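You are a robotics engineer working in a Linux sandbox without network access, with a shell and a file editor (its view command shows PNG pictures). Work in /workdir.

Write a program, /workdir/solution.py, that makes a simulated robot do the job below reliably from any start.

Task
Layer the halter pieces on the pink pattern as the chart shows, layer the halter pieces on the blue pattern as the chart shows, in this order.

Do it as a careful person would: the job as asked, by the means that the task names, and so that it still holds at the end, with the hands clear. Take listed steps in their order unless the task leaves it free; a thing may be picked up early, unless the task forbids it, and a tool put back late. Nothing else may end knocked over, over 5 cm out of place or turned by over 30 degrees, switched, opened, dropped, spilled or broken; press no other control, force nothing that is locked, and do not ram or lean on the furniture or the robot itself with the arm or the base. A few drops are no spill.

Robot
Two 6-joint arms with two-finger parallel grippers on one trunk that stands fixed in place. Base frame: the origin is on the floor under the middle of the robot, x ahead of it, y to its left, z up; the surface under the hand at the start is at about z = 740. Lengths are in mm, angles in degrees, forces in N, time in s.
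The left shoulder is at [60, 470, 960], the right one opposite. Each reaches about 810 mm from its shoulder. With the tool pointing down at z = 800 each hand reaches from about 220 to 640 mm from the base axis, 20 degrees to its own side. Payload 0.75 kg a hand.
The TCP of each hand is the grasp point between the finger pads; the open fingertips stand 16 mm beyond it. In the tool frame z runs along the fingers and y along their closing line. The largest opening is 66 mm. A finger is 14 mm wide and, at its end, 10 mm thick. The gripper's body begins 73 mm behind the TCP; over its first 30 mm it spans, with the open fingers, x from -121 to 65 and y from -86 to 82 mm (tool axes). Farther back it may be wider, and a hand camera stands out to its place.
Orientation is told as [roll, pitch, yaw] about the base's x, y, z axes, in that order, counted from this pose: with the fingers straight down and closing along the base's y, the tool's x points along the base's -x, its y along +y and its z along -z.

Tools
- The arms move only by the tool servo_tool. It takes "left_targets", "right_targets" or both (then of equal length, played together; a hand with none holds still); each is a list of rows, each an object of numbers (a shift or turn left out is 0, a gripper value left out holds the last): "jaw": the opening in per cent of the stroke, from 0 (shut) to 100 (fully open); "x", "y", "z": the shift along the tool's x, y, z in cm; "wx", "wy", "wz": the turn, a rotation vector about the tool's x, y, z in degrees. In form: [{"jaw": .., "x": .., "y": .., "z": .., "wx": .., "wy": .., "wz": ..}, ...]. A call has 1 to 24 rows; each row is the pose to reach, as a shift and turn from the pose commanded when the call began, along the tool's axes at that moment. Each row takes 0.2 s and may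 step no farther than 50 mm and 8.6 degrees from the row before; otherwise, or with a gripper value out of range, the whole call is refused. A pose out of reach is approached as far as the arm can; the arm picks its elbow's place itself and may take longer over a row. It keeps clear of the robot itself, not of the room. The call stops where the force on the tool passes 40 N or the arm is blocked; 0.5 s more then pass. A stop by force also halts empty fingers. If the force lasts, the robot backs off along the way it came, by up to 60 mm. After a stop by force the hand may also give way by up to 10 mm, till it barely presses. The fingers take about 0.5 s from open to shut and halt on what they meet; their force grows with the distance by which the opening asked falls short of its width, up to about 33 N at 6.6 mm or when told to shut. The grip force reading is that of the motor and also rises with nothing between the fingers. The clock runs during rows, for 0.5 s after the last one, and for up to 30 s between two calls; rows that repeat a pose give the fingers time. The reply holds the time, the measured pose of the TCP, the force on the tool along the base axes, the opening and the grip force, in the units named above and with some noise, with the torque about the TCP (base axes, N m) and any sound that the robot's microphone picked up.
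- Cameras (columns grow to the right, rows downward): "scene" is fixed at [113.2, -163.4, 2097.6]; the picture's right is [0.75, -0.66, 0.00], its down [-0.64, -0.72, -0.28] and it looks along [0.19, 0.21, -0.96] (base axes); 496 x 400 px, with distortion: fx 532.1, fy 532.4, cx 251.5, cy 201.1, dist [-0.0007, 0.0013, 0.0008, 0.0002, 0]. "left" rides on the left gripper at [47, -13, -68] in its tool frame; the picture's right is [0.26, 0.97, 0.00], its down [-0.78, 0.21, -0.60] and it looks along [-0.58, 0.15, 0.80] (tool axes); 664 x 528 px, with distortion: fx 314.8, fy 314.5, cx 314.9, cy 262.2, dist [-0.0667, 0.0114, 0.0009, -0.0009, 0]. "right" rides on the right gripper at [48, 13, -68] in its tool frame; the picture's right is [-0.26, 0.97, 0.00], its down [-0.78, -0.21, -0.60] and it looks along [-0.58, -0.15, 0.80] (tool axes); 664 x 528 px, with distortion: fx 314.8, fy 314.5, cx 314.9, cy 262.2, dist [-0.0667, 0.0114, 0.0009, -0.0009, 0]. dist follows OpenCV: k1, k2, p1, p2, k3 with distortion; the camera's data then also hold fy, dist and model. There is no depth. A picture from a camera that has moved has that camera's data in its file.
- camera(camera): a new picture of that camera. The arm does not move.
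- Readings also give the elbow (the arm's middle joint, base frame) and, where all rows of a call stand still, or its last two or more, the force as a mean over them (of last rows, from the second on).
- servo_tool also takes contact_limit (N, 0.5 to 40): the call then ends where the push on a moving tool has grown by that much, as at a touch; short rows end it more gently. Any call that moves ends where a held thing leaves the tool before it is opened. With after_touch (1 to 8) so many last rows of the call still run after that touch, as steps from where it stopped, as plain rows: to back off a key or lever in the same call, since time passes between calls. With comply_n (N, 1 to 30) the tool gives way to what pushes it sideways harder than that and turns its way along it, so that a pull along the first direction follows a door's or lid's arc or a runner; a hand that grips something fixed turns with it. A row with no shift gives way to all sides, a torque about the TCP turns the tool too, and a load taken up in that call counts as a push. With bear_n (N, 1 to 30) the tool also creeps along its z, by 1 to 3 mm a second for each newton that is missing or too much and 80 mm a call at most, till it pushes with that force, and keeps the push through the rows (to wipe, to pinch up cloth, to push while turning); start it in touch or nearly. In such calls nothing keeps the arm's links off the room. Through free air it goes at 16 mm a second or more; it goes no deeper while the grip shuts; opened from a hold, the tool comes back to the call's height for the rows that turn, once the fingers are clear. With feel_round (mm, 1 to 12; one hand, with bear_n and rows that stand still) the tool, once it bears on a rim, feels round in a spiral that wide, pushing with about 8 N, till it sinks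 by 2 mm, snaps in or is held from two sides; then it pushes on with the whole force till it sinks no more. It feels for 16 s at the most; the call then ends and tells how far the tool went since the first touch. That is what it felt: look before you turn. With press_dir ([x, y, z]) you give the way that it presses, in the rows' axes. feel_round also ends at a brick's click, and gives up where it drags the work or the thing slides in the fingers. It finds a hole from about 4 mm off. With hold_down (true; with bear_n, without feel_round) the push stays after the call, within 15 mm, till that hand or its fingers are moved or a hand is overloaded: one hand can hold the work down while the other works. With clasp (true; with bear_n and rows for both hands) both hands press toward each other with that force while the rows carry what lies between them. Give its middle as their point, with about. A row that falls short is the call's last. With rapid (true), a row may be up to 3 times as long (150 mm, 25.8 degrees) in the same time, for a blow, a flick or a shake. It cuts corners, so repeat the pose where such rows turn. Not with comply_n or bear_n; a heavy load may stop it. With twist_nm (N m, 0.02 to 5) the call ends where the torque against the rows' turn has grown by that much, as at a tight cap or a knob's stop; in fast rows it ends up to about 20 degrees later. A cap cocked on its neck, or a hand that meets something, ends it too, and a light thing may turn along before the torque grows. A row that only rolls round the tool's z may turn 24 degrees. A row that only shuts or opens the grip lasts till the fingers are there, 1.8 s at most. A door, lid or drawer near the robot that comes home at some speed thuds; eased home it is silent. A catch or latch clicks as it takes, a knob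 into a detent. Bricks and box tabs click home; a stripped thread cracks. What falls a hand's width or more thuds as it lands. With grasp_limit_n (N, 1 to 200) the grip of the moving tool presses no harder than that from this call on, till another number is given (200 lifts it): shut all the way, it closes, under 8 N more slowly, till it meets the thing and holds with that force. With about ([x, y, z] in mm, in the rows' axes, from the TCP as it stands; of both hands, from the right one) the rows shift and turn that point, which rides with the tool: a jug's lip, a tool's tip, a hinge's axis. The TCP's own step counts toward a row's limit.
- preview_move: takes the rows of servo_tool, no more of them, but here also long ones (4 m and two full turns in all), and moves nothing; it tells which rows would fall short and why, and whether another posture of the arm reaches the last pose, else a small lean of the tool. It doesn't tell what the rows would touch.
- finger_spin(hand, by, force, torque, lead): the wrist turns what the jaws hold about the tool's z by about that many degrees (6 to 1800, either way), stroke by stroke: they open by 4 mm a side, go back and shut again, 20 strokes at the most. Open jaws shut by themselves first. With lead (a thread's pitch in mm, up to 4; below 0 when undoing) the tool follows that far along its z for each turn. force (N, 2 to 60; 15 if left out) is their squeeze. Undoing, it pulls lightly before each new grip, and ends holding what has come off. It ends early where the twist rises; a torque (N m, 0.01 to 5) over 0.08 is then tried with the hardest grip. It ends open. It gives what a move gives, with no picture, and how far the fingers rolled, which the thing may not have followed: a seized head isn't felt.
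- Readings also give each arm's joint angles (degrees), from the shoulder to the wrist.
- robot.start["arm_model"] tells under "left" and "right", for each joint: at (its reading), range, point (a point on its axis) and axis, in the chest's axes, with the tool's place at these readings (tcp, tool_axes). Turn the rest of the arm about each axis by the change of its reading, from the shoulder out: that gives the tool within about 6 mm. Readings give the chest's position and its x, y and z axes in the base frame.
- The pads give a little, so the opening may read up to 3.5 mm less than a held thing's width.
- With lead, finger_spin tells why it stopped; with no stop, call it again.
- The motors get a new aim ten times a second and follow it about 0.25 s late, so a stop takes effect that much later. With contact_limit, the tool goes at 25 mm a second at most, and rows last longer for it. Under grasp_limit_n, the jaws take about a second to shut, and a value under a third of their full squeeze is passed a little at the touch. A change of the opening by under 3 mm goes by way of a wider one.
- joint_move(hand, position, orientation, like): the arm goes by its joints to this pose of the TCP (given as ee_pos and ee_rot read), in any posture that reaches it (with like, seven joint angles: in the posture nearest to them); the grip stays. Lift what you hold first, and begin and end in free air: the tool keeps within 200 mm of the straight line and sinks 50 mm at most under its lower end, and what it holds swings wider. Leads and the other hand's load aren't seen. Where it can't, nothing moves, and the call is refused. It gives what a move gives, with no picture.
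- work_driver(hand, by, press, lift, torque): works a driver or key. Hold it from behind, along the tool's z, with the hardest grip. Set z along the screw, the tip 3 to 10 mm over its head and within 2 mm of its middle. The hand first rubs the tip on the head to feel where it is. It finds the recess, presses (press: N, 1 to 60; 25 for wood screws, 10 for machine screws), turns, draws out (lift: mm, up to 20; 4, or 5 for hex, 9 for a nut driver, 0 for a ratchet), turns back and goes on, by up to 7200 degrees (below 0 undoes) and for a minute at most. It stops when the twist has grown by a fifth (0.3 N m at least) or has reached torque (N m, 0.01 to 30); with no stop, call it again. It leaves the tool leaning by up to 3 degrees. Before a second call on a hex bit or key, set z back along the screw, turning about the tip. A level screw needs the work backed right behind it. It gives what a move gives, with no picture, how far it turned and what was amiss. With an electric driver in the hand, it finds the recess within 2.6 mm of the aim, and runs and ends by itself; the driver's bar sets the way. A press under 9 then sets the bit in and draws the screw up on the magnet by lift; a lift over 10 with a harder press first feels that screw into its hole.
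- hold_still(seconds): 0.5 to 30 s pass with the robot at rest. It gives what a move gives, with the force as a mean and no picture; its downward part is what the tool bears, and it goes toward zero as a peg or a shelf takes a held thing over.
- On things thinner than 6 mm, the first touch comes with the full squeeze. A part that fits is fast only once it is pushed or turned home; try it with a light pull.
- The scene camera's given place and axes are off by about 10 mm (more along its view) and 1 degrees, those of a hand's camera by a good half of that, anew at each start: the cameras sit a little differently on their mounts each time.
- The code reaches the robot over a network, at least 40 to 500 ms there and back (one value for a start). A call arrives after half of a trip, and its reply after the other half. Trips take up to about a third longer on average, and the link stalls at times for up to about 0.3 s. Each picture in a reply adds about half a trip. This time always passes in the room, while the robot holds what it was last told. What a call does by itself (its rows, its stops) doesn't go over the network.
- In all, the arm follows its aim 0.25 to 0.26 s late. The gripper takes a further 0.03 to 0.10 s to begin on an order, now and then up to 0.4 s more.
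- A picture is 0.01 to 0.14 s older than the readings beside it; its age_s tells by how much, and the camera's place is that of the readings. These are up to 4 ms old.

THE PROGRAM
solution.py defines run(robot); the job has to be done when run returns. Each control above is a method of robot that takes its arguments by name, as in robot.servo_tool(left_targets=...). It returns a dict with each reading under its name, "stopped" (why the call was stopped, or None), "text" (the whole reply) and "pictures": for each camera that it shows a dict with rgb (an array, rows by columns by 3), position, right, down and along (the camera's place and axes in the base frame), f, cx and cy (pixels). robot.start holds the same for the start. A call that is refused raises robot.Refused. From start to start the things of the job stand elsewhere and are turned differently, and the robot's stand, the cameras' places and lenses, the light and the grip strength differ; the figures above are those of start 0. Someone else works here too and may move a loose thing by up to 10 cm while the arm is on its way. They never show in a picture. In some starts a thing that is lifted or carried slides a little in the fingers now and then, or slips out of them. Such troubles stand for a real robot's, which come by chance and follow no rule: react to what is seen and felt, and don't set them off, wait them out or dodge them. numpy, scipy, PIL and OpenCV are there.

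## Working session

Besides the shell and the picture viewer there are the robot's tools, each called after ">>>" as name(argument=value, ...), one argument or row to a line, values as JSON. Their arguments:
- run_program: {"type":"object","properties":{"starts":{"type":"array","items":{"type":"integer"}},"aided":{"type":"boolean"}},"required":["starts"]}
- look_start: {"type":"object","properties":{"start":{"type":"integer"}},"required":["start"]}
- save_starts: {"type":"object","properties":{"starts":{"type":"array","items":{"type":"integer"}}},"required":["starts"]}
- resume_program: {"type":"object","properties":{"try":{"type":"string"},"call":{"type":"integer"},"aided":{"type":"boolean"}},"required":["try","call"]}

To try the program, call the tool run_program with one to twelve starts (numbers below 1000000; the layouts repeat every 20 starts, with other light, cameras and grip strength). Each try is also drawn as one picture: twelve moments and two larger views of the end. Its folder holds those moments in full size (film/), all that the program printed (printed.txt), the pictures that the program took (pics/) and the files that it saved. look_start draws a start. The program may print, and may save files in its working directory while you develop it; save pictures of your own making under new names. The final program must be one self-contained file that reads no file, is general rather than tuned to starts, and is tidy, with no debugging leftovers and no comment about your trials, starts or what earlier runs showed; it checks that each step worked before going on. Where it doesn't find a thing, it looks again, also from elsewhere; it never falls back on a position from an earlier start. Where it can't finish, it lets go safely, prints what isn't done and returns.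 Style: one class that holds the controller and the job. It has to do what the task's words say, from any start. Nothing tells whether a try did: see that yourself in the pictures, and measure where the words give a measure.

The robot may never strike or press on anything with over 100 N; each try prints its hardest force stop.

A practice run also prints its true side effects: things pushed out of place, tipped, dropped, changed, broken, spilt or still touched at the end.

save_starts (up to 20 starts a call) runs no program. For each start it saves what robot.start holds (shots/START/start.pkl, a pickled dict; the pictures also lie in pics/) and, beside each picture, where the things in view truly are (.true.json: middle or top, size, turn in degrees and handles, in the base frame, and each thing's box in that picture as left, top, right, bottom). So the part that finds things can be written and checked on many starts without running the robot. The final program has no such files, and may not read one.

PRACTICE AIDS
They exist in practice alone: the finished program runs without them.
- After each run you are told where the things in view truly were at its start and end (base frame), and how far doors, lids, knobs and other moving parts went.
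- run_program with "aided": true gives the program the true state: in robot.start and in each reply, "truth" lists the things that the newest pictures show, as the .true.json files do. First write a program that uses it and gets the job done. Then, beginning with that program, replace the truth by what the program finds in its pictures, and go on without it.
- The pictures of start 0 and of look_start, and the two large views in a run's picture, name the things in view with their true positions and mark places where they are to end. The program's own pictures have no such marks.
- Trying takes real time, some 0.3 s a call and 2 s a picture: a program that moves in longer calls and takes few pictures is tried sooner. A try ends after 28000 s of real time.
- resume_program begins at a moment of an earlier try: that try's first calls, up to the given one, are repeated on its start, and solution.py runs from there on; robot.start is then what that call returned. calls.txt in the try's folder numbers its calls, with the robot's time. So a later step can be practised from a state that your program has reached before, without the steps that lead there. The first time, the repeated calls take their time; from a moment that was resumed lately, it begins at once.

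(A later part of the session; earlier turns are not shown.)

View /workdir/tmp/a.png

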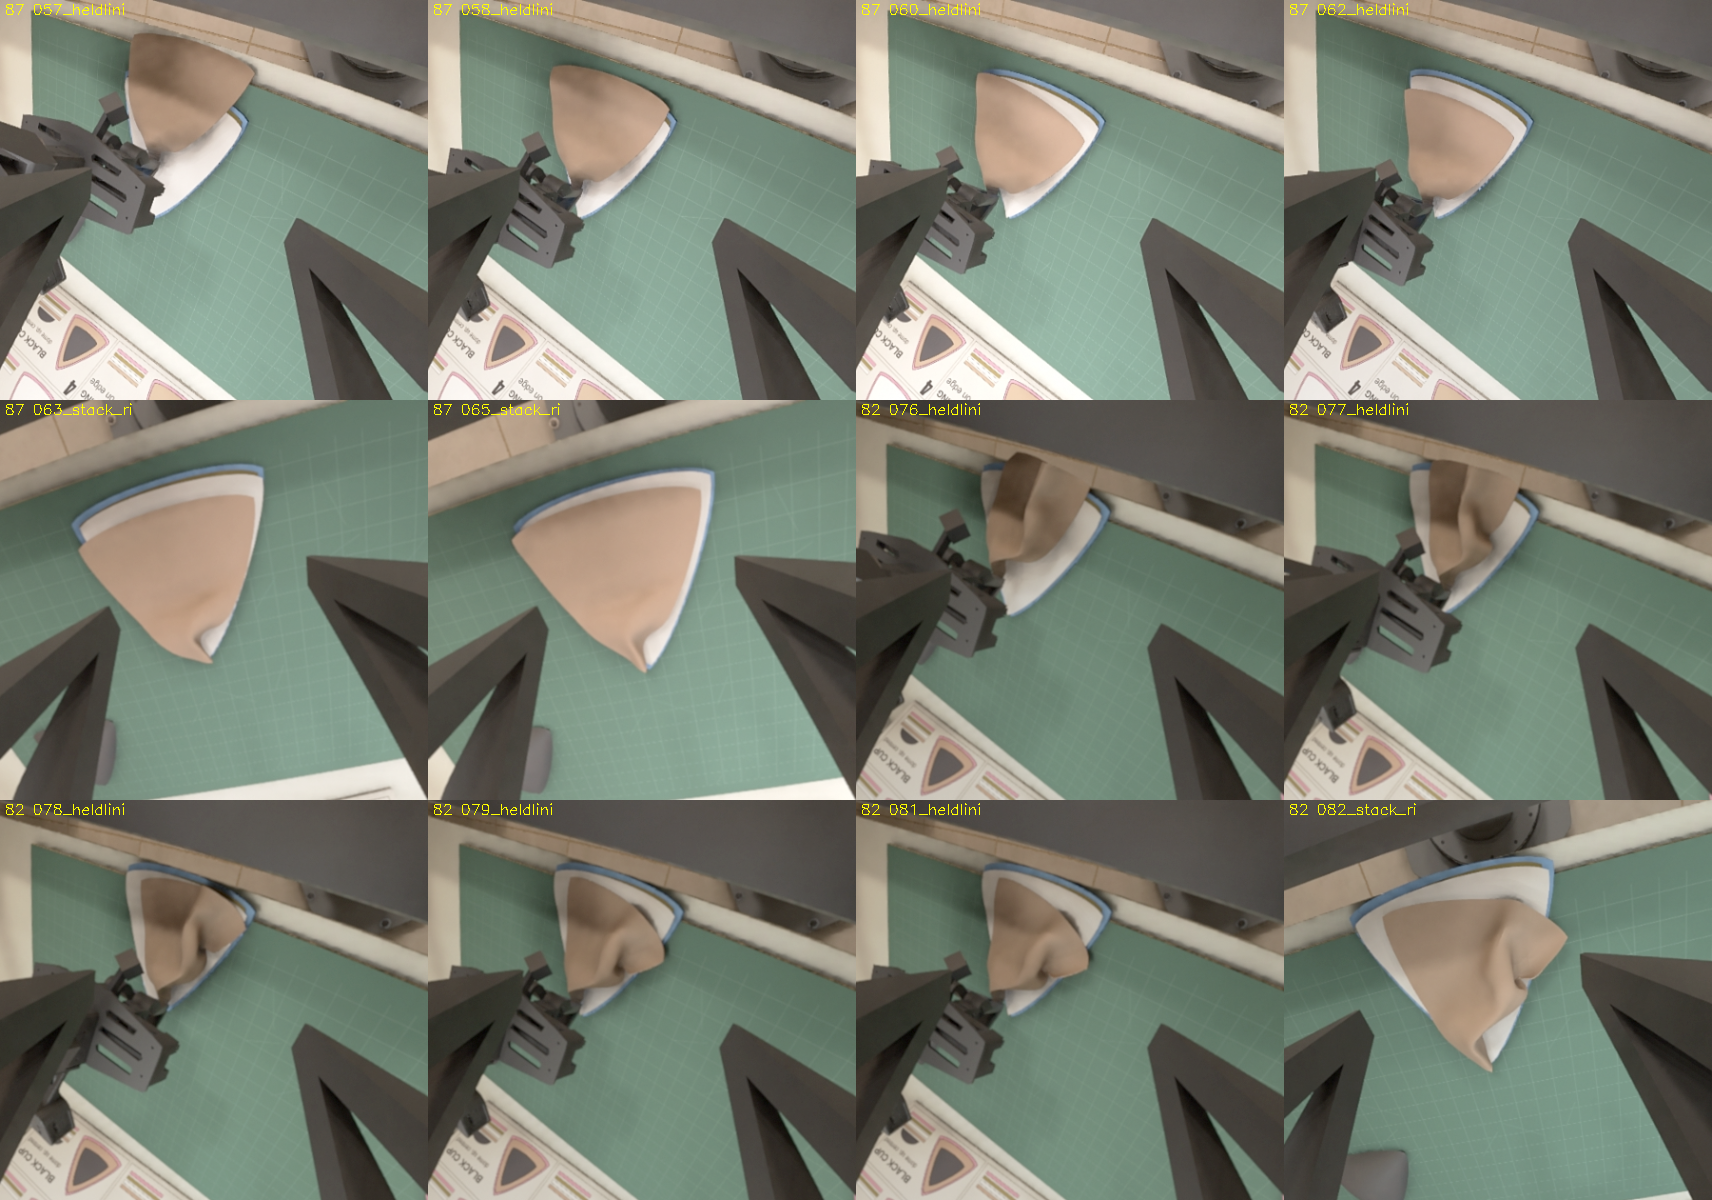

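```bash
cd /workdir; wc -l dev/p1.py dev/p2.py dev/p3.py dev/dbg.py; cat dev/mk.sh; cat dev/p3.py | sed -n 1,420p
```

```text
  589 dev/p1.py
  243 dev/p2.py
  585 dev/p3.py
  107 dev/dbg.py
 1524 total
cd /workdir; cat dev/p1.py dev/p2.py dev/p3.py > dev/final.py
if [ "$1" = final ]; then cp dev/final.py solution.py; else cat dev/final.py dev/dbg.py $1 > solution.py; fi
    # ---------------------------------------------------------------- taking hold

    def can_reach(self, arm, place, axes):
        q, miss = self.solve(arm, place, axes, arm.aim)
        if miss > 1:
            return False
        row = self.row(arm.command, *self.chain(arm, q)[:2], arm.jaw)
        return "fall short" not in self.robot.preview_move(**{arm.name + "_targets": [row]})["text"]

    @staticmethod
    def stances(arm, point, yaw):
        """Skews from a yaw and pitches in which the hand reaches a point of the mat, the best first."""
        yaws, pitches = yaw + STANCES[:, 0], STANCES[:, 1]
        back = np.column_stack([np.sin(pitches) * np.cos(yaws), np.sin(pitches) * np.sin(yaws), np.cos(pitches)])
        return STANCES[np.linalg.norm(np.r_[point, MAT_Z] + WRIST * back - arm.points[1], axis=1) < REACH - 5]

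    def land(self, arm, point, axes):
        """Lowers the fingertips till they bear lightly on the mat."""
        for height, step in ((14, 20), (8, 4), (3.5, 4)):
            stopped = self.move(arm, raised(point, MAT_Z + height), axes, step=step)
            if stopped and self.tip_pose(arm)[0][2] > MAT_Z + 5:
                raise GiveUp(f"the {arm.name} hand was stopped: {stopped[:90]}")
            if height > 10:
                self.settle(arm, 1.5, 1)
        force = arm.name + "_wrist_force"
        free, give = self.state[force][2], np.clip((self.outward(arm, point)[0] / 330) ** 2, 0.6, 2.5)
        for _ in range(14):
            place, turn = self.tip_pose(arm)
            step = max(0.7 * (place[2] - MAT_Z - 0.5), give)
            arm.aim = arm.aim + self.solve(arm, place - step * UP, turn, arm.q)[0] - arm.q
            stopped = self.send(arm, [(*self.led(arm), arm.jaw)])
            height = self.tip_pose(arm)[0][2]
            if place[2] - height > 0.5 * step and height > MAT_Z + 1.5:
                free = self.state[force][2]
            if stopped or (self.state[force][2] - free > 4 and place[2] - height < 0.3 * step):
                return

    def stack_under(self, point):
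        """The stack that open fingers at a point would come down on, if any."""
        for stack in self.stacks.values():
            border = placed(OUTLINE * SIZES[stack.colour], stack.pose).astype(np.float32)
            if cv2.pointPolygonTest(border, tuple(map(float, point)), True) > -6:
                return stack
        return None

    def look_down(self, arm, thing, corner, floor):
        """How far the corner under the fingers lies from where it was seen."""
        picture, size = self.take_picture(arm), SIZES[thing.kind]
        view, tip = self.view_of(arm, picture, *self.camera_pose(arm, arm.q)), size * TIPS[corner]
        pose = thing.corners[corner].pose
        found = self.fit_outline(view, thing.face, size, pose, lambda *_: floor + CLOTH_THICKNESS, (14, 7, 3, 2, 2), (tip, 60))
        shift = placed(tip, found.pose) - placed(tip, pose)
        if found.filled < 0.4 or np.linalg.norm(shift) > (20 if found.fit > 0.6 else 8):
            raise GiveUp(f"the {thing.kind} piece has moved")
        return shift * (found.fit > 0.6)

    def close_on(self, arm, point, axes, creep, floor, soft):
        """Sets the fingertips down at a point, to which they creep as they bear on the mat, and shuts them."""
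        if floor > MAT_Z:
            self.move(arm, raised(point, floor + 8), axes, step=10)
            self.move(arm, raised(point, floor + 1), axes, step=3)
            self.settle(arm)
        else:
            self.land(arm, point - creep, axes)
            miss = self.tip_pose(arm)[0][:2] - point + 0.4 * creep
            if abs(miss @ axes[:2, 0]) > 2 or abs(miss @ axes[:2, 1]) > 3.5:
                self.land(arm, point - creep - 0.8 * miss, axes)
        for count in range(5):
            self.grip(arm, 0, grasp_limit_n=200 if soft else 10)
            if count and self.state[arm.name + "_grasp_force"] > (14 if soft else 7):
                return

    def pinch(self, arm, thing, station, facing=1, corner=0):
        """Takes a piece by a corner, with a finger on the mat to either side, so that it rises between them.

        The hand faces the way the corner points, or with facing -1 the other way. The station is its distance from
        the tip. Returns where it grips.
        """
        soft, pose = thing.kind != "cup", joined(thing.corners[corner].pose, CORNERS[corner])
        apex, ahead, opening = placed(APEX * SIZES[thing.kind], pose), turned([1, 0], pose[2]), 48 if soft else STROKE
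        self.failed_grips.append(apex)
        distance, bearing = self.outward(arm, apex)
        creep = turned([np.interp(distance, [400, 560, 660], [0.5, 2, 5]), 0], bearing)
        yaw = self.wound(arm, apex, pose[2] + (facing < 0) * np.pi)
        stances = self.stances(arm, apex - station * ahead, yaw) + [yaw, 0]
        if not len(stances):
            raise GiveUp(f"the {thing.kind} piece is out of reach")
        self.cross(arm, np.r_[max(apex[0], STAND_X + 70), apex[1], 860, stances[0]], jaw=opening, rest=0)
        for stance in stances:
            axes = tool_axes(*stance)
            edge = 6 * axes[:2, 2] @ ahead  # a leaning fingertip meets the cloth with its edge
            point = apex - (station - edge) * ahead
            if self.can_reach(arm, raised(point - creep - [7, 0], MAT_Z - 4), axes):
                break
        else:
            raise GiveUp(f"the {thing.kind} piece lies too near the robot")
        floor = self.top_of(self.stack_under(point))
        self.travel(arm, np.r_[max(point[0], STAND_X + 50), point[1], 830, stance], rest=0)
        self.travel(arm, np.r_[point - creep, 789, stance], rest=2)
        shift = self.look_down(arm, thing, corner, floor)
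        self.close_on(arm, point + shift, axes, creep, floor, soft)
        place = self.tip_pose(arm)[0]
        depth = (apex + shift - place[:2]) @ ahead + edge
        stopped = self.move(arm, place + 14 * UP, axes, step=6)
        if stopped or depth < 3 or self.state[arm.name + "_opening"] < 0.8:
            self.move(arm, place + 4 * UP, axes, step=6)
            self.let_go(arm)
            raise GiveUp(f"the fingers got no firm hold of the {thing.kind} piece")
        self.failed_grips.clear()
        arm.load, self.plan[thing.blob] = thing.kind, list(TONES).index("mat")
        return SimpleNamespace(at=within(place[:2] - shift, pose) * [1, 0], skew=wrap(stance[0] - pose[2]),
                               pitch=stance[1], height=place[2] - floor)

    def let_go(self, arm, opening=30.0, forward=6.0, rise=45.0):
        """Opens, and draws the fingers up and a little the way the hand faces."""
        arm.load = None
        self.grip(arm, opening)
        away = raised(turned([forward, 0], arm.turn[0]), rise)
        self.travel(arm, np.r_[self.aimed(arm)[0] + away, arm.turn], step=12, rest=0)

    # ---------------------------------------------------------------- towing the gold

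    @staticmethod
    def bent_track(start, bend, radius, run):
        """The poses of a piece that is towed round a bend and then straight on."""
        arc = radius * abs(bend)
        way = np.linspace(0, arc + run, 13)
        headings = start[2] + bend * np.minimum(way / max(arc, 1), 1)
        middle = (headings[1:] + headings[:-1]) / 2
        steps = np.diff(way)[:, None] * np.column_stack([np.cos(middle), np.sin(middle)])
        return trailing(placed(AXLE, start) + np.vstack([[0, 0], np.cumsum(steps, axis=0)]), headings)

    @staticmethod
    def smooth_track(start, end):
        """The poses of a piece that is towed along a curve which runs out straight into a pose."""
        span = np.linalg.norm(placed(AXLE, end) - placed(AXLE, start))
        knots = np.array([placed(AXLE + [span * share, 0], pose)
                          for share, pose in ((0, start), (0.22, start), (-0.55, end), (-0.3, end), (0, end))])
        t = np.linspace(0, 1, 19)[:, None]
        for _ in range(4):
            ahead = np.diff(knots, axis=-2)
            knots = knots[..., :-1, :] + t[..., None] * ahead
        return trailing(knots[:, 0], np.unwrap(np.r_[start[2], np.arctan2(ahead[:, 0, 1], ahead[:, 0, 0])])[1:])

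    def room_for(self, piece):
        """How far each cell of the plan is from anything but bare mat and from any other piece; the mat's bounds."""
        own = ndimage.binary_dilation(piece.blob, iterations=3)
        taken = np.any([thing.blob for kind in LAYERS for thing in self.things(kind)], axis=0) & ~own
        bare, free = (ndimage.distance_transform_edt(area) * PLAN_CELL for area in (self.shows("mat") | own, ~taken))
        low, high = np.percentile(self.cells[bare > 4], [0.2, 99.8], axis=0) + [[-6], [6]]
        return SimpleNamespace(bare=bare, free=free, low=low, high=high)

    @staticmethod
    def lack(distances, points, wanted):
        """The share of the room wanted round some points that is missing."""
        cells = np.moveaxis((points - PLAN_CORNER) / PLAN_CELL, -1, 0)
        return np.mean(np.clip(1 - ndimage.map_coordinates(distances, cells, order=1) / wanted, 0, 1), axis=-1)

    @staticmethod
    def too_near(pose):
        """The cost of taking a piece by a corner that lies close to the stand."""
        return 50 * max(STAND_X + 32 + 45 * abs(np.sin(pose[2])) - placed(APEX, pose)[0], 0)

    def rate(self, room, corner, track, flip=False):
        """A tow by a corner with the hand that suits it best, the pose in which it leaves the piece, and its cost."""
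        last = joined(track[-1], [-2 * APEX[0] - FLIP_GAIN, 0, np.pi]) if flip else track[-1]
        swept = along(BODY, np.vstack([track, last]))
        grip, hands = placed(APEX, track[0]), along(np.array([[FLIP_LEAD if flip else TOW_LEAD, 0]]), track)[:, 0]
        fingers = placed(FINGER_ROOM, track[0])
        cost = (900 * self.lack(room.free, swept[-1], 10) + 1200 * self.lack(room.free, swept, 6).max()
                + 600 * self.lack(room.bare, fingers[:, None], 6).max() + 220 * self.lack(room.bare, fingers, 22)
                + 20 * np.abs(swept - np.clip(swept, room.low, room.high)).sum(2).mean(1).max()
                + 8 * max(min(STAND_X + 36, hands[0, 0]) - hands[:, 0].min(), 0)
                + self.too_near(track[0]) + 150 * (flip and corner != 0)
                + 400 * max(sum(np.linalg.norm(grip - point) < 25 for point in self.failed_grips) - 1, 0))
        points = np.vstack([grip, hands, placed(APEX, last) if flip else hands[-1]])
        headings, options = np.r_[track[0, 2], track[:, 2], track[-1, 2]], []
        for arm in self.arms.values():
            x, y = (points - arm.points[1, :2]).T
            distance = np.hypot(x, y)
            strain = (flip * 0.5 * max(distance[-1] - 570, 0) + 2 * max(distance.max() - 640, 0)
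                      + 2 * max(190 - distance.min(), 0))
            for facing in (1, -1):
                yaws = headings + (facing < 0) * np.pi
                twist, stances = np.abs(np.unwrap(wrap(yaws - np.arctan2(y, x)))), self.stances(arm, grip, yaws[0])
                if len(stances) and twist[0] < WRIST_TURN - 0.1 and twist.max() < WRIST_TURN + 0.2:
                    awkward = facing > 0 if flip else facing < 0 and corner != 0
                    options.append((strain + 100 * np.abs(stances[0]).sum() + 3 * twist.max()
                                    + 200 * max(twist.max() - WRIST_TURN, 0) + 120 * awkward, arm.name, facing))
        strain, hand, facing = min(options, default=(np.inf, HANDS[0], 1))
        return SimpleNamespace(arm=self.arms[hand], facing=facing, corner=corner, track=track, flip=flip, home=False,
                               result=joined(last, inverse(CORNERS[-corner if flip else corner])), cost=cost + strain)

    def way_home(self, room, pose, stack):
        """The best tow from a pose onto a stack. Only a long and nearly straight one brings a piece in line."""
        tows = []
        for corner in (1, -1):
            track = self.smooth_track(joined(pose, CORNERS[corner]), joined(stack.pose, CORNERS[corner]))
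            steps = np.linalg.norm(np.diff(along(AXLE[None], track)[:, 0], axis=0), axis=1) + 1e-3
            curvature = np.abs(np.diff(track[:, 2]) / steps).max()
            tow = self.rate(room, corner, track) if curvature < 1 / 25 else SimpleNamespace(cost=np.inf)
            tow.cost += 8000 * max(curvature - 1 / 300, 0) + 0.6 * max(170 - steps.sum(), 0) + 0.05 * steps.sum()
            tow.home = True
            tows.append(tow)
        return min(tows, key=lambda tow: tow.cost)

    def next_tow(self, piece, stack):
        """Tows a piece home if it can; else turns it over or shifts it, to where it has a good way on."""
        room, upside_down = self.room_for(piece), piece.face == "glitter"
        flip = upside_down and self.too_near(piece.pose) < FAIR_TOW
        best = SimpleNamespace(cost=np.inf) if upside_down or piece.fit < 0.55 else self.way_home(room, piece.pose, stack)
        if best.cost < FAIR_TOW:
            return best
        tows = []
        for corner in (0, 1, -1):
            start = joined(piece.corners[corner].pose, CORNERS[corner])
            doubt = max(max(other.fit for other in piece.corners) - piece.corners[corner].fit - 0.1, 0)
            for bend, radius, run in itertools.product(np.radians(np.arange(-108, 109, 12)), (70, 140, 280), range(0, 280, 20)):
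                if radius * abs(bend) + run < 300 and (bend or radius == 70):
                    tow = self.rate(room, corner, self.bent_track(start, bend, radius, run), flip)
                    tow.cost += 25 * abs(bend) + 0.03 * run + 1500 * doubt + (0 if flip else FAIR_TOW)
                    tows.append(tow)
        for tow in sorted(tows, key=lambda tow: tow.cost):
            if tow.cost > best.cost:
                break
            if upside_down and not flip:
                tow.cost += self.too_near(tow.result - [16, 0, 0]) + 100 * abs(wrap(tow.result[2] - piece.pose[2]))
            else:
                tow.cost += self.way_home(room, tow.result, stack).cost
            best = min(best, tow, key=lambda tow: tow.cost)
        if best.cost == np.inf:
            raise GiveUp("there is no way to tow the gold piece")
        return best

    def take_corner(self, piece, tow):
        """Takes hold for a tow. Returns the hand's pitch, and a function that gives its stops over poses of the piece."""
        self.park(self.other(tow.arm))
        hold = self.pinch(tow.arm, piece, 6.5, tow.facing, tow.corner)
        yaw = tow.arm.turn[0] - wrap(hold.skew, np.pi) - tow.track[0, 2]
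        return hold.pitch, lambda pose, back, height, lean: np.r_[placed(hold.at - [back, 0], pose), MAT_Z + height,
                                                                  yaw + pose[2], lean]

    def turn_over(self, piece, tow):
        """Drags a piece by a lifted corner, turns it like a page, and lets the corner fall."""
        arm, track, lean = tow.arm, tow.track[::2], -tow.facing * FLIP_LEAN
        pitch, over = self.take_corner(piece, tow)
        pitches = pitch * np.clip(1 - np.arange(len(track)) / 4, 0, 1)
        self.travel(arm, *[over(pose, slack(FLIP_HEIGHT), FLIP_HEIGHT, pitch) for pose, pitch in zip(track, pitches)],
                    step=11, rest=2)
        arc = ((113, 68, lean / 4), (173, 62, 0.75 * lean), (203, 45, lean), (228, 28, lean))
        self.travel(arm, *[over(track[-1], *stop) for stop in arc], step=10)
        self.let_go(arm, opening=50, forward=-30 * tow.facing, rise=42)

    def unroll(self, piece, corner):
        """Sweeps a corner that lies folded over back into its place, with the fingertips just clear of the piece."""
        pose = joined(piece.pose, CORNERS[corner])
        arm = self.nearest_arm(placed(APEX, pose), placed(AXLE, pose))
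        bearing = self.outward(arm, pose)[1]
        yaw, low = bearing + wrap(pose[2] - bearing, np.pi), self.top_of(self.stack_under(pose[:2])) + 11
        stops = [np.r_[placed([x, 0], pose), low + rise, yaw] for x, rise in ((-55, 40), (-55, 0), (70, 0), (80, 40))]
        stops = np.maximum(stops, [STAND_X + 45, -np.inf, 0, -np.inf])
        self.park(self.other(arm))
        self.cross(arm, stops[0] + [0, 0, 60, 0], jaw=22, rest=0)
        self.travel(arm, *stops[:2], step=15, rest=2)
        self.travel(arm, *stops[2:], step=10, rest=0)

    def tow(self, piece, tow):
        """Drags a piece by a lifted corner, and lets the corner fall."""
        arm, track, lean, lift = tow.arm, tow.track[::2], -tow.facing * TOW_LEAN, 3 * tow.home
        pitch, over = self.take_corner(piece, tow)
        if tow.home:
            askew = TOW_SKEW * tow.corner * np.cos(track[-1, 2] - track[0, 2])
            track = self.smooth_track(track[0], joined(track[-1], [TOW_LAG, 0, askew]))[::2]

        # Pulling makes a ridge behind the lifted corner. Peeling the piece back, before and after, rolls it out.
        peel = ((25, 25, pitch), (60, 45, lean / 3), (90, 50, lean / 1.5), (50, 50, lean / 1.2))
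        self.travel(arm, *[over(track[0], *stop) for stop in peel], step=11, rest=0)
        self.travel(arm, *[over(pose, slack(TOW_HEIGHT), TOW_HEIGHT + lift, lean) for pose in track], step=11, rest=2)
        peel = ((45, 60), (145, 56), (45, 55), (slack(TOW_HEIGHT) + 3, TOW_HEIGHT))
        self.travel(arm, *[over(track[-1], back, height + lift, lean) for back, height in peel], step=10, rest=2)
        self.settle(arm)
        self.let_go(arm, opening=16, forward=0)

    # ---------------------------------------------------------------- laying

    def seek_stack(self, view, stack):
        """The pose near a stack's last one in which its pattern covers the most of its colour and the least bare mat."""
        tones, worth = self.from_above(view)
        gain = (2.0 * (tones == list(TONES).index(stack.colour)) - (tones == list(TONES).index("mat"))) * (worth > 0.3)
        near, options = np.linalg.norm(self.cells - stack.pose[:2], axis=-1) < 115, []
        for heading in stack.pose[2] + np.radians(np.arange(-32, 33, 4)):
            border = np.rint(turned(OUTLINE * SIZES[stack.colour], heading) / PLAN_CELL + 55).astype(np.int32)
            covered = cv2.filter2D(gain, -1, cv2.fillPoly(np.zeros((111, 111)), [border[:, ::-1].copy()], 1))[near]
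            options.append((covered.max(), *self.cells[near][covered.argmax()], heading))
        return np.array(max(options)[1:])

    def find_stack(self, view, stack):
        """Finds a stack again by its pattern's rim, even if it has been moved."""
        def rim_near(pose):
            return self.fit_outline(view, stack.colour, SIZES[stack.colour], pose, self.rim_height(view), (6, 4, 2.5, 2, 2))

        self.draw_plan(view)
        found = rim_near(stack.pose)
        if found.fit < 0.5 or self.worst_miss(found.pose, stack.pose) > 4:
            found = max(found, rim_near(self.seek_stack(view, stack)), key=lambda fitted: fitted.fit)
        if self.worst_miss(found.pose, stack.pose) > (5 if found.fit > 0.45 else 10 if found.fit > 0.3 else np.inf):
            stack.pose = found.pose

    def watch(self, arm, stack):
        """Sets the other hand's camera beside a stack. Returns a function that takes a view from there."""
        eye = self.other(arm)
        x, y = placed([-74, -152 * arm.side], stack.pose)
        forward = max(STAND_X + 60 - x, 0)
        self.cross(eye, [x + forward, y, 941, 0, forward / 250, arm.side * np.radians(35)], jaw=STROKE, rest=2)
        self.find_stack(self.look(eye), stack)
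        return lambda: self.look(eye, learn=False)

    @staticmethod
    def worst_miss(pose, goal, size=1.0):
        return np.linalg.norm(placed(size * OUTLINE, pose) - placed(size * OUTLINE, goal), axis=1).max()

    def draw_in(self, arm, hold, stack, aside):
        """Spreads a hanging piece by dragging it over the stand's top, and draws it from there toward the stack."""
        def on_axis(x, z, pitch=0.0):
            y = stack.pose[1] + aside + (x - stack.pose[0]) * np.tan(stack.pose[2])
            y = np.clip(y, -STAND_Y, STAND_Y) if x < STAND_X + 50 else y
            return np.array([x, y, z, stack.pose[2] + hold.skew, pitch])

        self.travel(arm, on_axis(STAND_X + 90, CARRY_Z), on_axis(STAND_X + 75, STAND_Z + 94), step=20, rest=0)
        self.travel(arm, on_axis(STAND_X + 40, STAND_Z + 60), on_axis(STAND_X - 60, STAND_Z + 60), step=10)
        take_view = self.watch(arm, stack)

        # The piece's base must leave the stand before its middle lies down, so the hand stays higher for a near stack.
        pitch, home = max(hold.pitch, np.radians(-12)), placed(hold.at, stack.pose)[0]
        high = np.interp(home, [STAND_X + 170, STAND_X + 215], [22, 0])
        self.travel(arm, on_axis(STAND_X + 5, STAND_Z + 58), on_axis(STAND_X + 45, STAND_Z + 32),
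                    on_axis(STAND_X + 75, STAND_Z - 13 + high), on_axis(STAND_X + 130, STAND_Z - 37 + high, pitch),
                    on_axis(max(home - 52, STAND_X + 147), self.top_of(stack) + LAY_HEIGHT + 0.7 * high, pitch), step=9, rest=2)
        return take_view

    def steer(self, arm, hold, face, stack, take_view):
        """Drags a piece home on a stack, swinging the hand out to bring its base in line. Returns its last fit."""
        floor, grip, goal = self.top_of(stack), hold.at + [3, 0], stack.pose + [0, PARALLAX * arm.side, 0]
        length, home = grip[0] - AXLE[0], AXLE[0]
        axle = within(self.tip_pose(arm)[0][:2], goal) * [1, 0] - [length, 0]
        rests, earlier = [32, 18, 8, 2, 0, 0], []
        while True:
            view, tip = take_view(), self.tip_pose(arm)[0]
            way, lift = tip[:2] - placed(axle, goal), tip[2] - floor
            angles = np.arctan2(way[1], way[0]) + np.array([0] if earlier else [0, -0.12, 0.12])
            guesses = [np.r_[tip[:2] - turned(hold.at - [slack(lift), 0], angle), angle] for angle in angles]
            guesses += [pose + tip * [1, 1, 0] for pose in earlier]
            found = max((self.fit_held(view, face, stack, pose, lift) for pose in guesses), key=lambda fitted: fitted.fit)
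            earlier = [found.pose - tip * [1, 1, 0]]
            axle, held = within(placed([AXLE, grip], found.pose if found.fit > 0.3 else guesses[0]), goal)
            short = home - axle[0]
            rests = [rest for rest in rests if rest < max(short - 3, 1)]
            folded = found.fit < 0.17 and found.filled < 0.65
            if folded or not rests or (len(rests) == 1 and short < 1.5 and abs(held[1]) < 2):
                return found
            rest = rests.pop(0)
            swing = np.clip(-axle[1] * (length / max(short - 4, 14) - 0.5), -16, 16) if rest > 2 else 0.0
            lead = np.sqrt(length ** 2 - min(abs(swing - axle[1]), 60) ** 2)
            ends = axle[0] + np.clip(short - rest, 0, 3), max(home - rest, axle[0])
            steps = [np.array([x + lead + slack(lift), swing]) - held for x in ends]
            self.travel(arm, *[np.r_[tip[:2] + turned(step * [1, 0.85], goal[2]), floor + LAY_HEIGHT, arm.turn]
                               for step in steps], step=5, rest=2)

    def peel_off(self, arm, hold):
        """Lifts a held piece without dragging it."""
        place, (yaw, pitch, _) = self.aimed(arm)[0], arm.turn
        peel = ((15, 21, 1), (40, 71, 0.7), (60, CARRY_Z - place[2], 0.3))
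        self.travel(arm, *[np.r_[place + raised(turned([-back, 0], yaw - hold.skew), rise), yaw, pitch * share]
                           for back, rise, share in peel], step=14, rest=0)

    def lay(self, arm, piece, stack):
        """Takes a piece of cloth to a stack, anew till it comes to lie in place. If it stays folded, it is put back."""
        hold, aside, folds = self.pinch(arm, piece, station=8.0), 0.0, 0
        origin = np.r_[self.aimed(arm)[0], arm.turn]
        self.peel_off(arm, hold)
        for allowed in (9, 11, 15, 24):
            found = self.steer(arm, hold, piece.face, stack, self.draw_in(arm, hold, stack, aside))
            if found.fit < 0.4 or found.filled < 0.6:
                folds += 1
            elif self.worst_miss(found.pose, stack.pose) < allowed:
                return self.let_go(arm, forward=0)
            else:
                aside -= np.clip(within(placed(AXLE, found.pose), stack.pose)[1], -15, 15)
            self.peel_off(arm, hold)
            if folds > 2:
                break
        behind = np.maximum(origin[:2] - turned([110, 0], piece.pose[2]), [STAND_X + 70, -np.inf])
        self.travel(arm, np.r_[behind, CARRY_Z, origin[3]], np.r_[behind, 860, origin[3]], origin, step=14)
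        self.let_go(arm, forward=0)
        raise GiveUp(f"the {piece.kind} piece did not come to lie flat")

    @staticmethod
    def cup_place(stack):
        return np.r_[placed(0.7 * (1 - SIZES["cup"]) * CENTROID, stack.pose), stack.pose[2]]

    def set_cup(self, arm, cup, stack):
        """Carries the cup level, and sets it down in the middle of a stack."""
        size, hold = SIZES["cup"], self.pinch(arm, cup, station=10.0)
        self.travel(arm, np.r_[self.aimed(arm)[0][:2], 850, arm.turn], step=15, rest=0)
        take_view = self.watch(arm, stack)
        goal = self.cup_place(stack)
        floor = self.top_of(stack) + hold.height
        stop = np.r_[placed(hold.at, goal), floor + 7, goal[2] + hold.skew, hold.pitch]
        self.travel(arm, stop + [0, 0, 850 - stop[2], 0, 0], stop + [0, 0, 25, 0, 0], step=25, rest=0)
        self.travel(arm, stop, step=6, rest=2)
        self.settle(arm)
        z = self.tip_pose(arm)[0][2] - hold.height + 2
        found = self.fit_outline(take_view(), "cup", size, goal, lambda *_: z, (14, 7, 3, 2, 2), (-size * APEX, 80))
        if found.fit > 0.45 and self.worst_miss(found.pose, goal, size) > 14:
            stop[:2] = placed(within(stop[:2], found.pose), goal)
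            stop[3] += wrap(goal[2] - found.pose[2])
            self.travel(arm, stop, step=5)
        self.travel(arm, stop - [0, 0, 3, 0, 0], step=3)
        self.let_go(arm, opening=60, forward=0)
```

```bash
cd /workdir; sed -n 421,900p dev/p3.py
```

```text
    # ---------------------------------------------------------------- truing up

    def stroke(self, point, way, floor):
        """Rolls a hand over, sets the side of one fingertip lightly on a piece, and slides it. Returns whether it could."""
        arm = self.nearest_arm(point)
        self.park(self.other(arm))
        self.cross(arm, np.r_[max(point[0], STAND_X + 70), point[1], 880], jaw=STROKE, rest=0)
        for side in (1, -1) if way[1] > 0 else (-1, 1):
            roll = -side * np.radians(44)
            at = raised(point, floor) - self.leaned(arm, raised(point, floor), 0, 0, roll) @ [0, side * (STROKE / 2 + 10), -1.2]
            axes = self.leaned(arm, at, 0, 0, roll)
            if all(self.can_reach(arm, at + raised(end - [5, 0], -2), axes) for end in (0 * way, way)):
                break
        else:
            return False
        self.travel(arm, np.r_[at + 45 * UP, 0, 0, roll], np.r_[at + 13 * UP, 0, 0, roll], step=20)
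        self.settle(arm, 1, 2)
        for height in (7, 3.5):
            self.move(arm, at + height * UP, axes, step=4)
        give = np.clip((self.outward(arm, point)[0] / 330) ** 2, 0.6, 2.5)
        forces = [self.state[arm.name + "_wrist_force"][2]]
        for _ in range(14):
            start = self.nudge(arm, -np.clip(give / 1.5, 0.6, 1.0) * UP)
            forces.append(self.state[arm.name + "_wrist_force"][2])
            if len(forces) > 3 and (forces[-2:] > np.median(forces[:-2]) + [1.2, 3]).all():
                break
        count, rise = int(np.linalg.norm(way) / 3) + 1, 0.0
        for done in range(1, count + 1):
            moved = self.nudge(arm, raised(way / count, rise)) - start
            lag = (way * done / count - moved[:2]) @ unit(way)
            rise = give / 2 if lag > 5 else -moved[2] if moved[2] > 0.4 and lag < 2 else 0.0
        for rise in (1.5 * give, 1.5 * give, 3):
            self.nudge(arm, rise * UP)
        self.move(arm, self.aimed(arm)[0] + 40 * UP, step=12, touching=True)
        return True

    def view_stack(self, stack):
        view = self.look_at(self.nearest_arm(stack.pose[:2]), placed(CENTROID, stack.pose))
        self.find_stack(view, stack)
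        return view

    @staticmethod
    def lies_flat(corners):
        """Whether all corners of a piece have their shape and point the way they should to one another."""
        headings = [wrap(corner.pose[2] - corners[0].pose[2]) for corner in corners]
        return min(corner.fit for corner in corners) > 0.62 and np.ptp(headings) < np.radians(7)

    def true_up(self, kind, stack):
        """Looks how a piece of cloth lies on a stack, and strokes its corners into place. Returns whether they are.

        A stroke takes the cloth beneath along, so on other cloth it makes up for only a part of the miss.
        """
        z, face, spared = self.top_of(stack) + CLOTH_THICKNESS, FACES[kind][-1], 4 if stack.layers else 0
        for allowed in (8.5 + spared / 2, 9.5 + spared / 2, 11, 14):
            found = self.find_corners(self.view_stack(stack), face, stack.pose, z)
            if found is None or (kind == "gold" and not self.lies_flat(found)):
                return False
            corners, goals = np.array([placed(tip, corner.pose) for tip, corner in zip(TIPS, found)]), placed(TIPS, stack.pose)
            misses = np.linalg.norm(goals - corners, axis=1)
            if misses.max() < allowed or misses.max() > 32 or allowed == 14:
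                return misses.max() < allowed
            for worst in np.argsort(-misses - 0.4 * ((goals - corners) * unit(goals - goals.mean(0))).sum(1)):
                point = corners[worst] + 26 * unit(corners.mean(0) - corners[worst])
                way = unit((goals - corners)[worst]) * min(misses[worst] - spared, 20)
                if misses[worst] > 3 + spared and self.stroke(point, way, z):
                    break

    def cup_sits(self, stack):
        size, z = SIZES["cup"], self.top_of(stack) + CLOTH_THICKNESS
        view, goal = self.view_stack(stack), self.cup_place(stack)
        found = self.fit_outline(view, "cup", size, goal, lambda *_: z)
        return found.fit > 0.45 and self.worst_miss(found.pose, goal, size) < 14

    # ---------------------------------------------------------------- the job

    def choose(self, kind, stack):
        """The loose thing of a kind that belongs to a stack: as many as are needed, and of them the nearest to it."""
        others = [other for other in self.stacks.values() if other is not stack and kind in LAYERS[other.layers:]]
        for _ in range(2):
            found = self.loose(kind)[:1 + len(others)]
            if len(found) > len(others):
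                break
            self.survey()
        if not found:
            raise GiveUp(f"no loose {kind} piece is to be seen")
        return min(found, key=lambda thing: np.linalg.norm(thing.middle - stack.pose[:2])
                   - sum(np.linalg.norm(thing.middle - other.pose[:2]) for other in others))

    def advance(self, piece, stack):
        """Takes a piece one step on its way to a stack. Returns the pose in which it should lie then."""
        flap = None if self.just_swept else self.flap(piece)
        self.just_swept = flap is not None
        if self.just_swept:
            self.unroll(piece, flap)
            return piece.pose
        if piece.kind == "gold":  # it crumples when it hangs, so it is never carried
            tow = self.next_tow(piece, stack)
            (self.turn_over if tow.flip else self.tow)(piece, tow)
            return tow.result
        arm = self.nearest_arm(placed(APEX * SIZES[piece.kind], piece.pose), placed(APEX, stack.pose))
        self.park(self.other(arm))
        (self.set_cup if piece.kind == "cup" else self.lay)(arm, piece, stack)
        return stack.pose

    def add_layer(self, stack):
        kind, heading = LAYERS[stack.layers], stack.pose[2]
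        near, trouble = self.choose(kind, stack).middle, f"the {kind} piece did not come to lie flat and in place"
        for _ in range(10):
            try:
                pose = self.advance(self.locate(kind, near, heading), stack)
                near, heading = placed(CENTROID, pose), pose[2]
                if np.linalg.norm(pose[:2] - stack.pose[:2]) < 40 and (
                        self.cup_sits(stack) if kind == "cup" else self.true_up(kind, stack)):
                    stack.layers += 1
                    return
            except GiveUp as reason:
                self.free_hands()
                self.survey()
                near, trouble = self.choose(kind, stack).middle, reason
        raise GiveUp(trouble)

    def free_hands(self):
        """Sets down what a hand still holds, over the mat, and takes both hands out of the way."""
        for arm in sorted(self.arms.values(), key=lambda arm: not arm.load):
            self.start_afresh(arm)
            if arm.load and self.state[arm.name + "_opening"] > 0.6 and self.aimed(arm)[0][2] > MAT_Z + 75:
                x, y = np.maximum(self.aimed(arm)[0][:2], [STAND_X + 130, -np.inf])
                self.cross(arm, np.r_[x, y, 900, arm.turn], rest=0)
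                self.travel(arm, np.r_[x + 40, y, 830], np.r_[x + 110, y, 790], step=15)
            if arm.load or arm.jaw < 20:
                self.let_go(arm)
            try:
                self.park(arm)
            except GiveUp:
                self.unwind(arm)

    def run(self):
        try:
            self.survey(first=True)
            for colour in PATTERNS:
                pattern = self.locate(colour, self.choose_pattern(colour).middle)
                self.stacks[colour] = SimpleNamespace(colour=colour, pose=pattern.pose, layers=0)
            for stack in self.stacks.values():
                while stack.layers < len(LAYERS):
                    self.add_layer(stack)
        except (GiveUp, self.robot.Refused) as reason:
            print(f"Stopped: {reason}.")
        try:
            self.free_hands()
        except (GiveUp, self.robot.Refused) as reason:
            print(f"The hands may not be clear: {reason}.")
        for colour in PATTERNS:
            missing = LAYERS[self.stacks[colour].layers if colour in self.stacks else 0:]
            print(f"Not done on the {colour} pattern: {', '.join(missing)}." if missing else f"The {colour} pattern is layered.")

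    def choose_pattern(self, colour):
        if not self.loose(colour):
            self.survey()
        if not self.loose(colour):
            raise GiveUp(f"the {colour} pattern is not to be seen")
        return self.loose(colour)[0]


def run(robot):
    HalterJob(robot).run()
```

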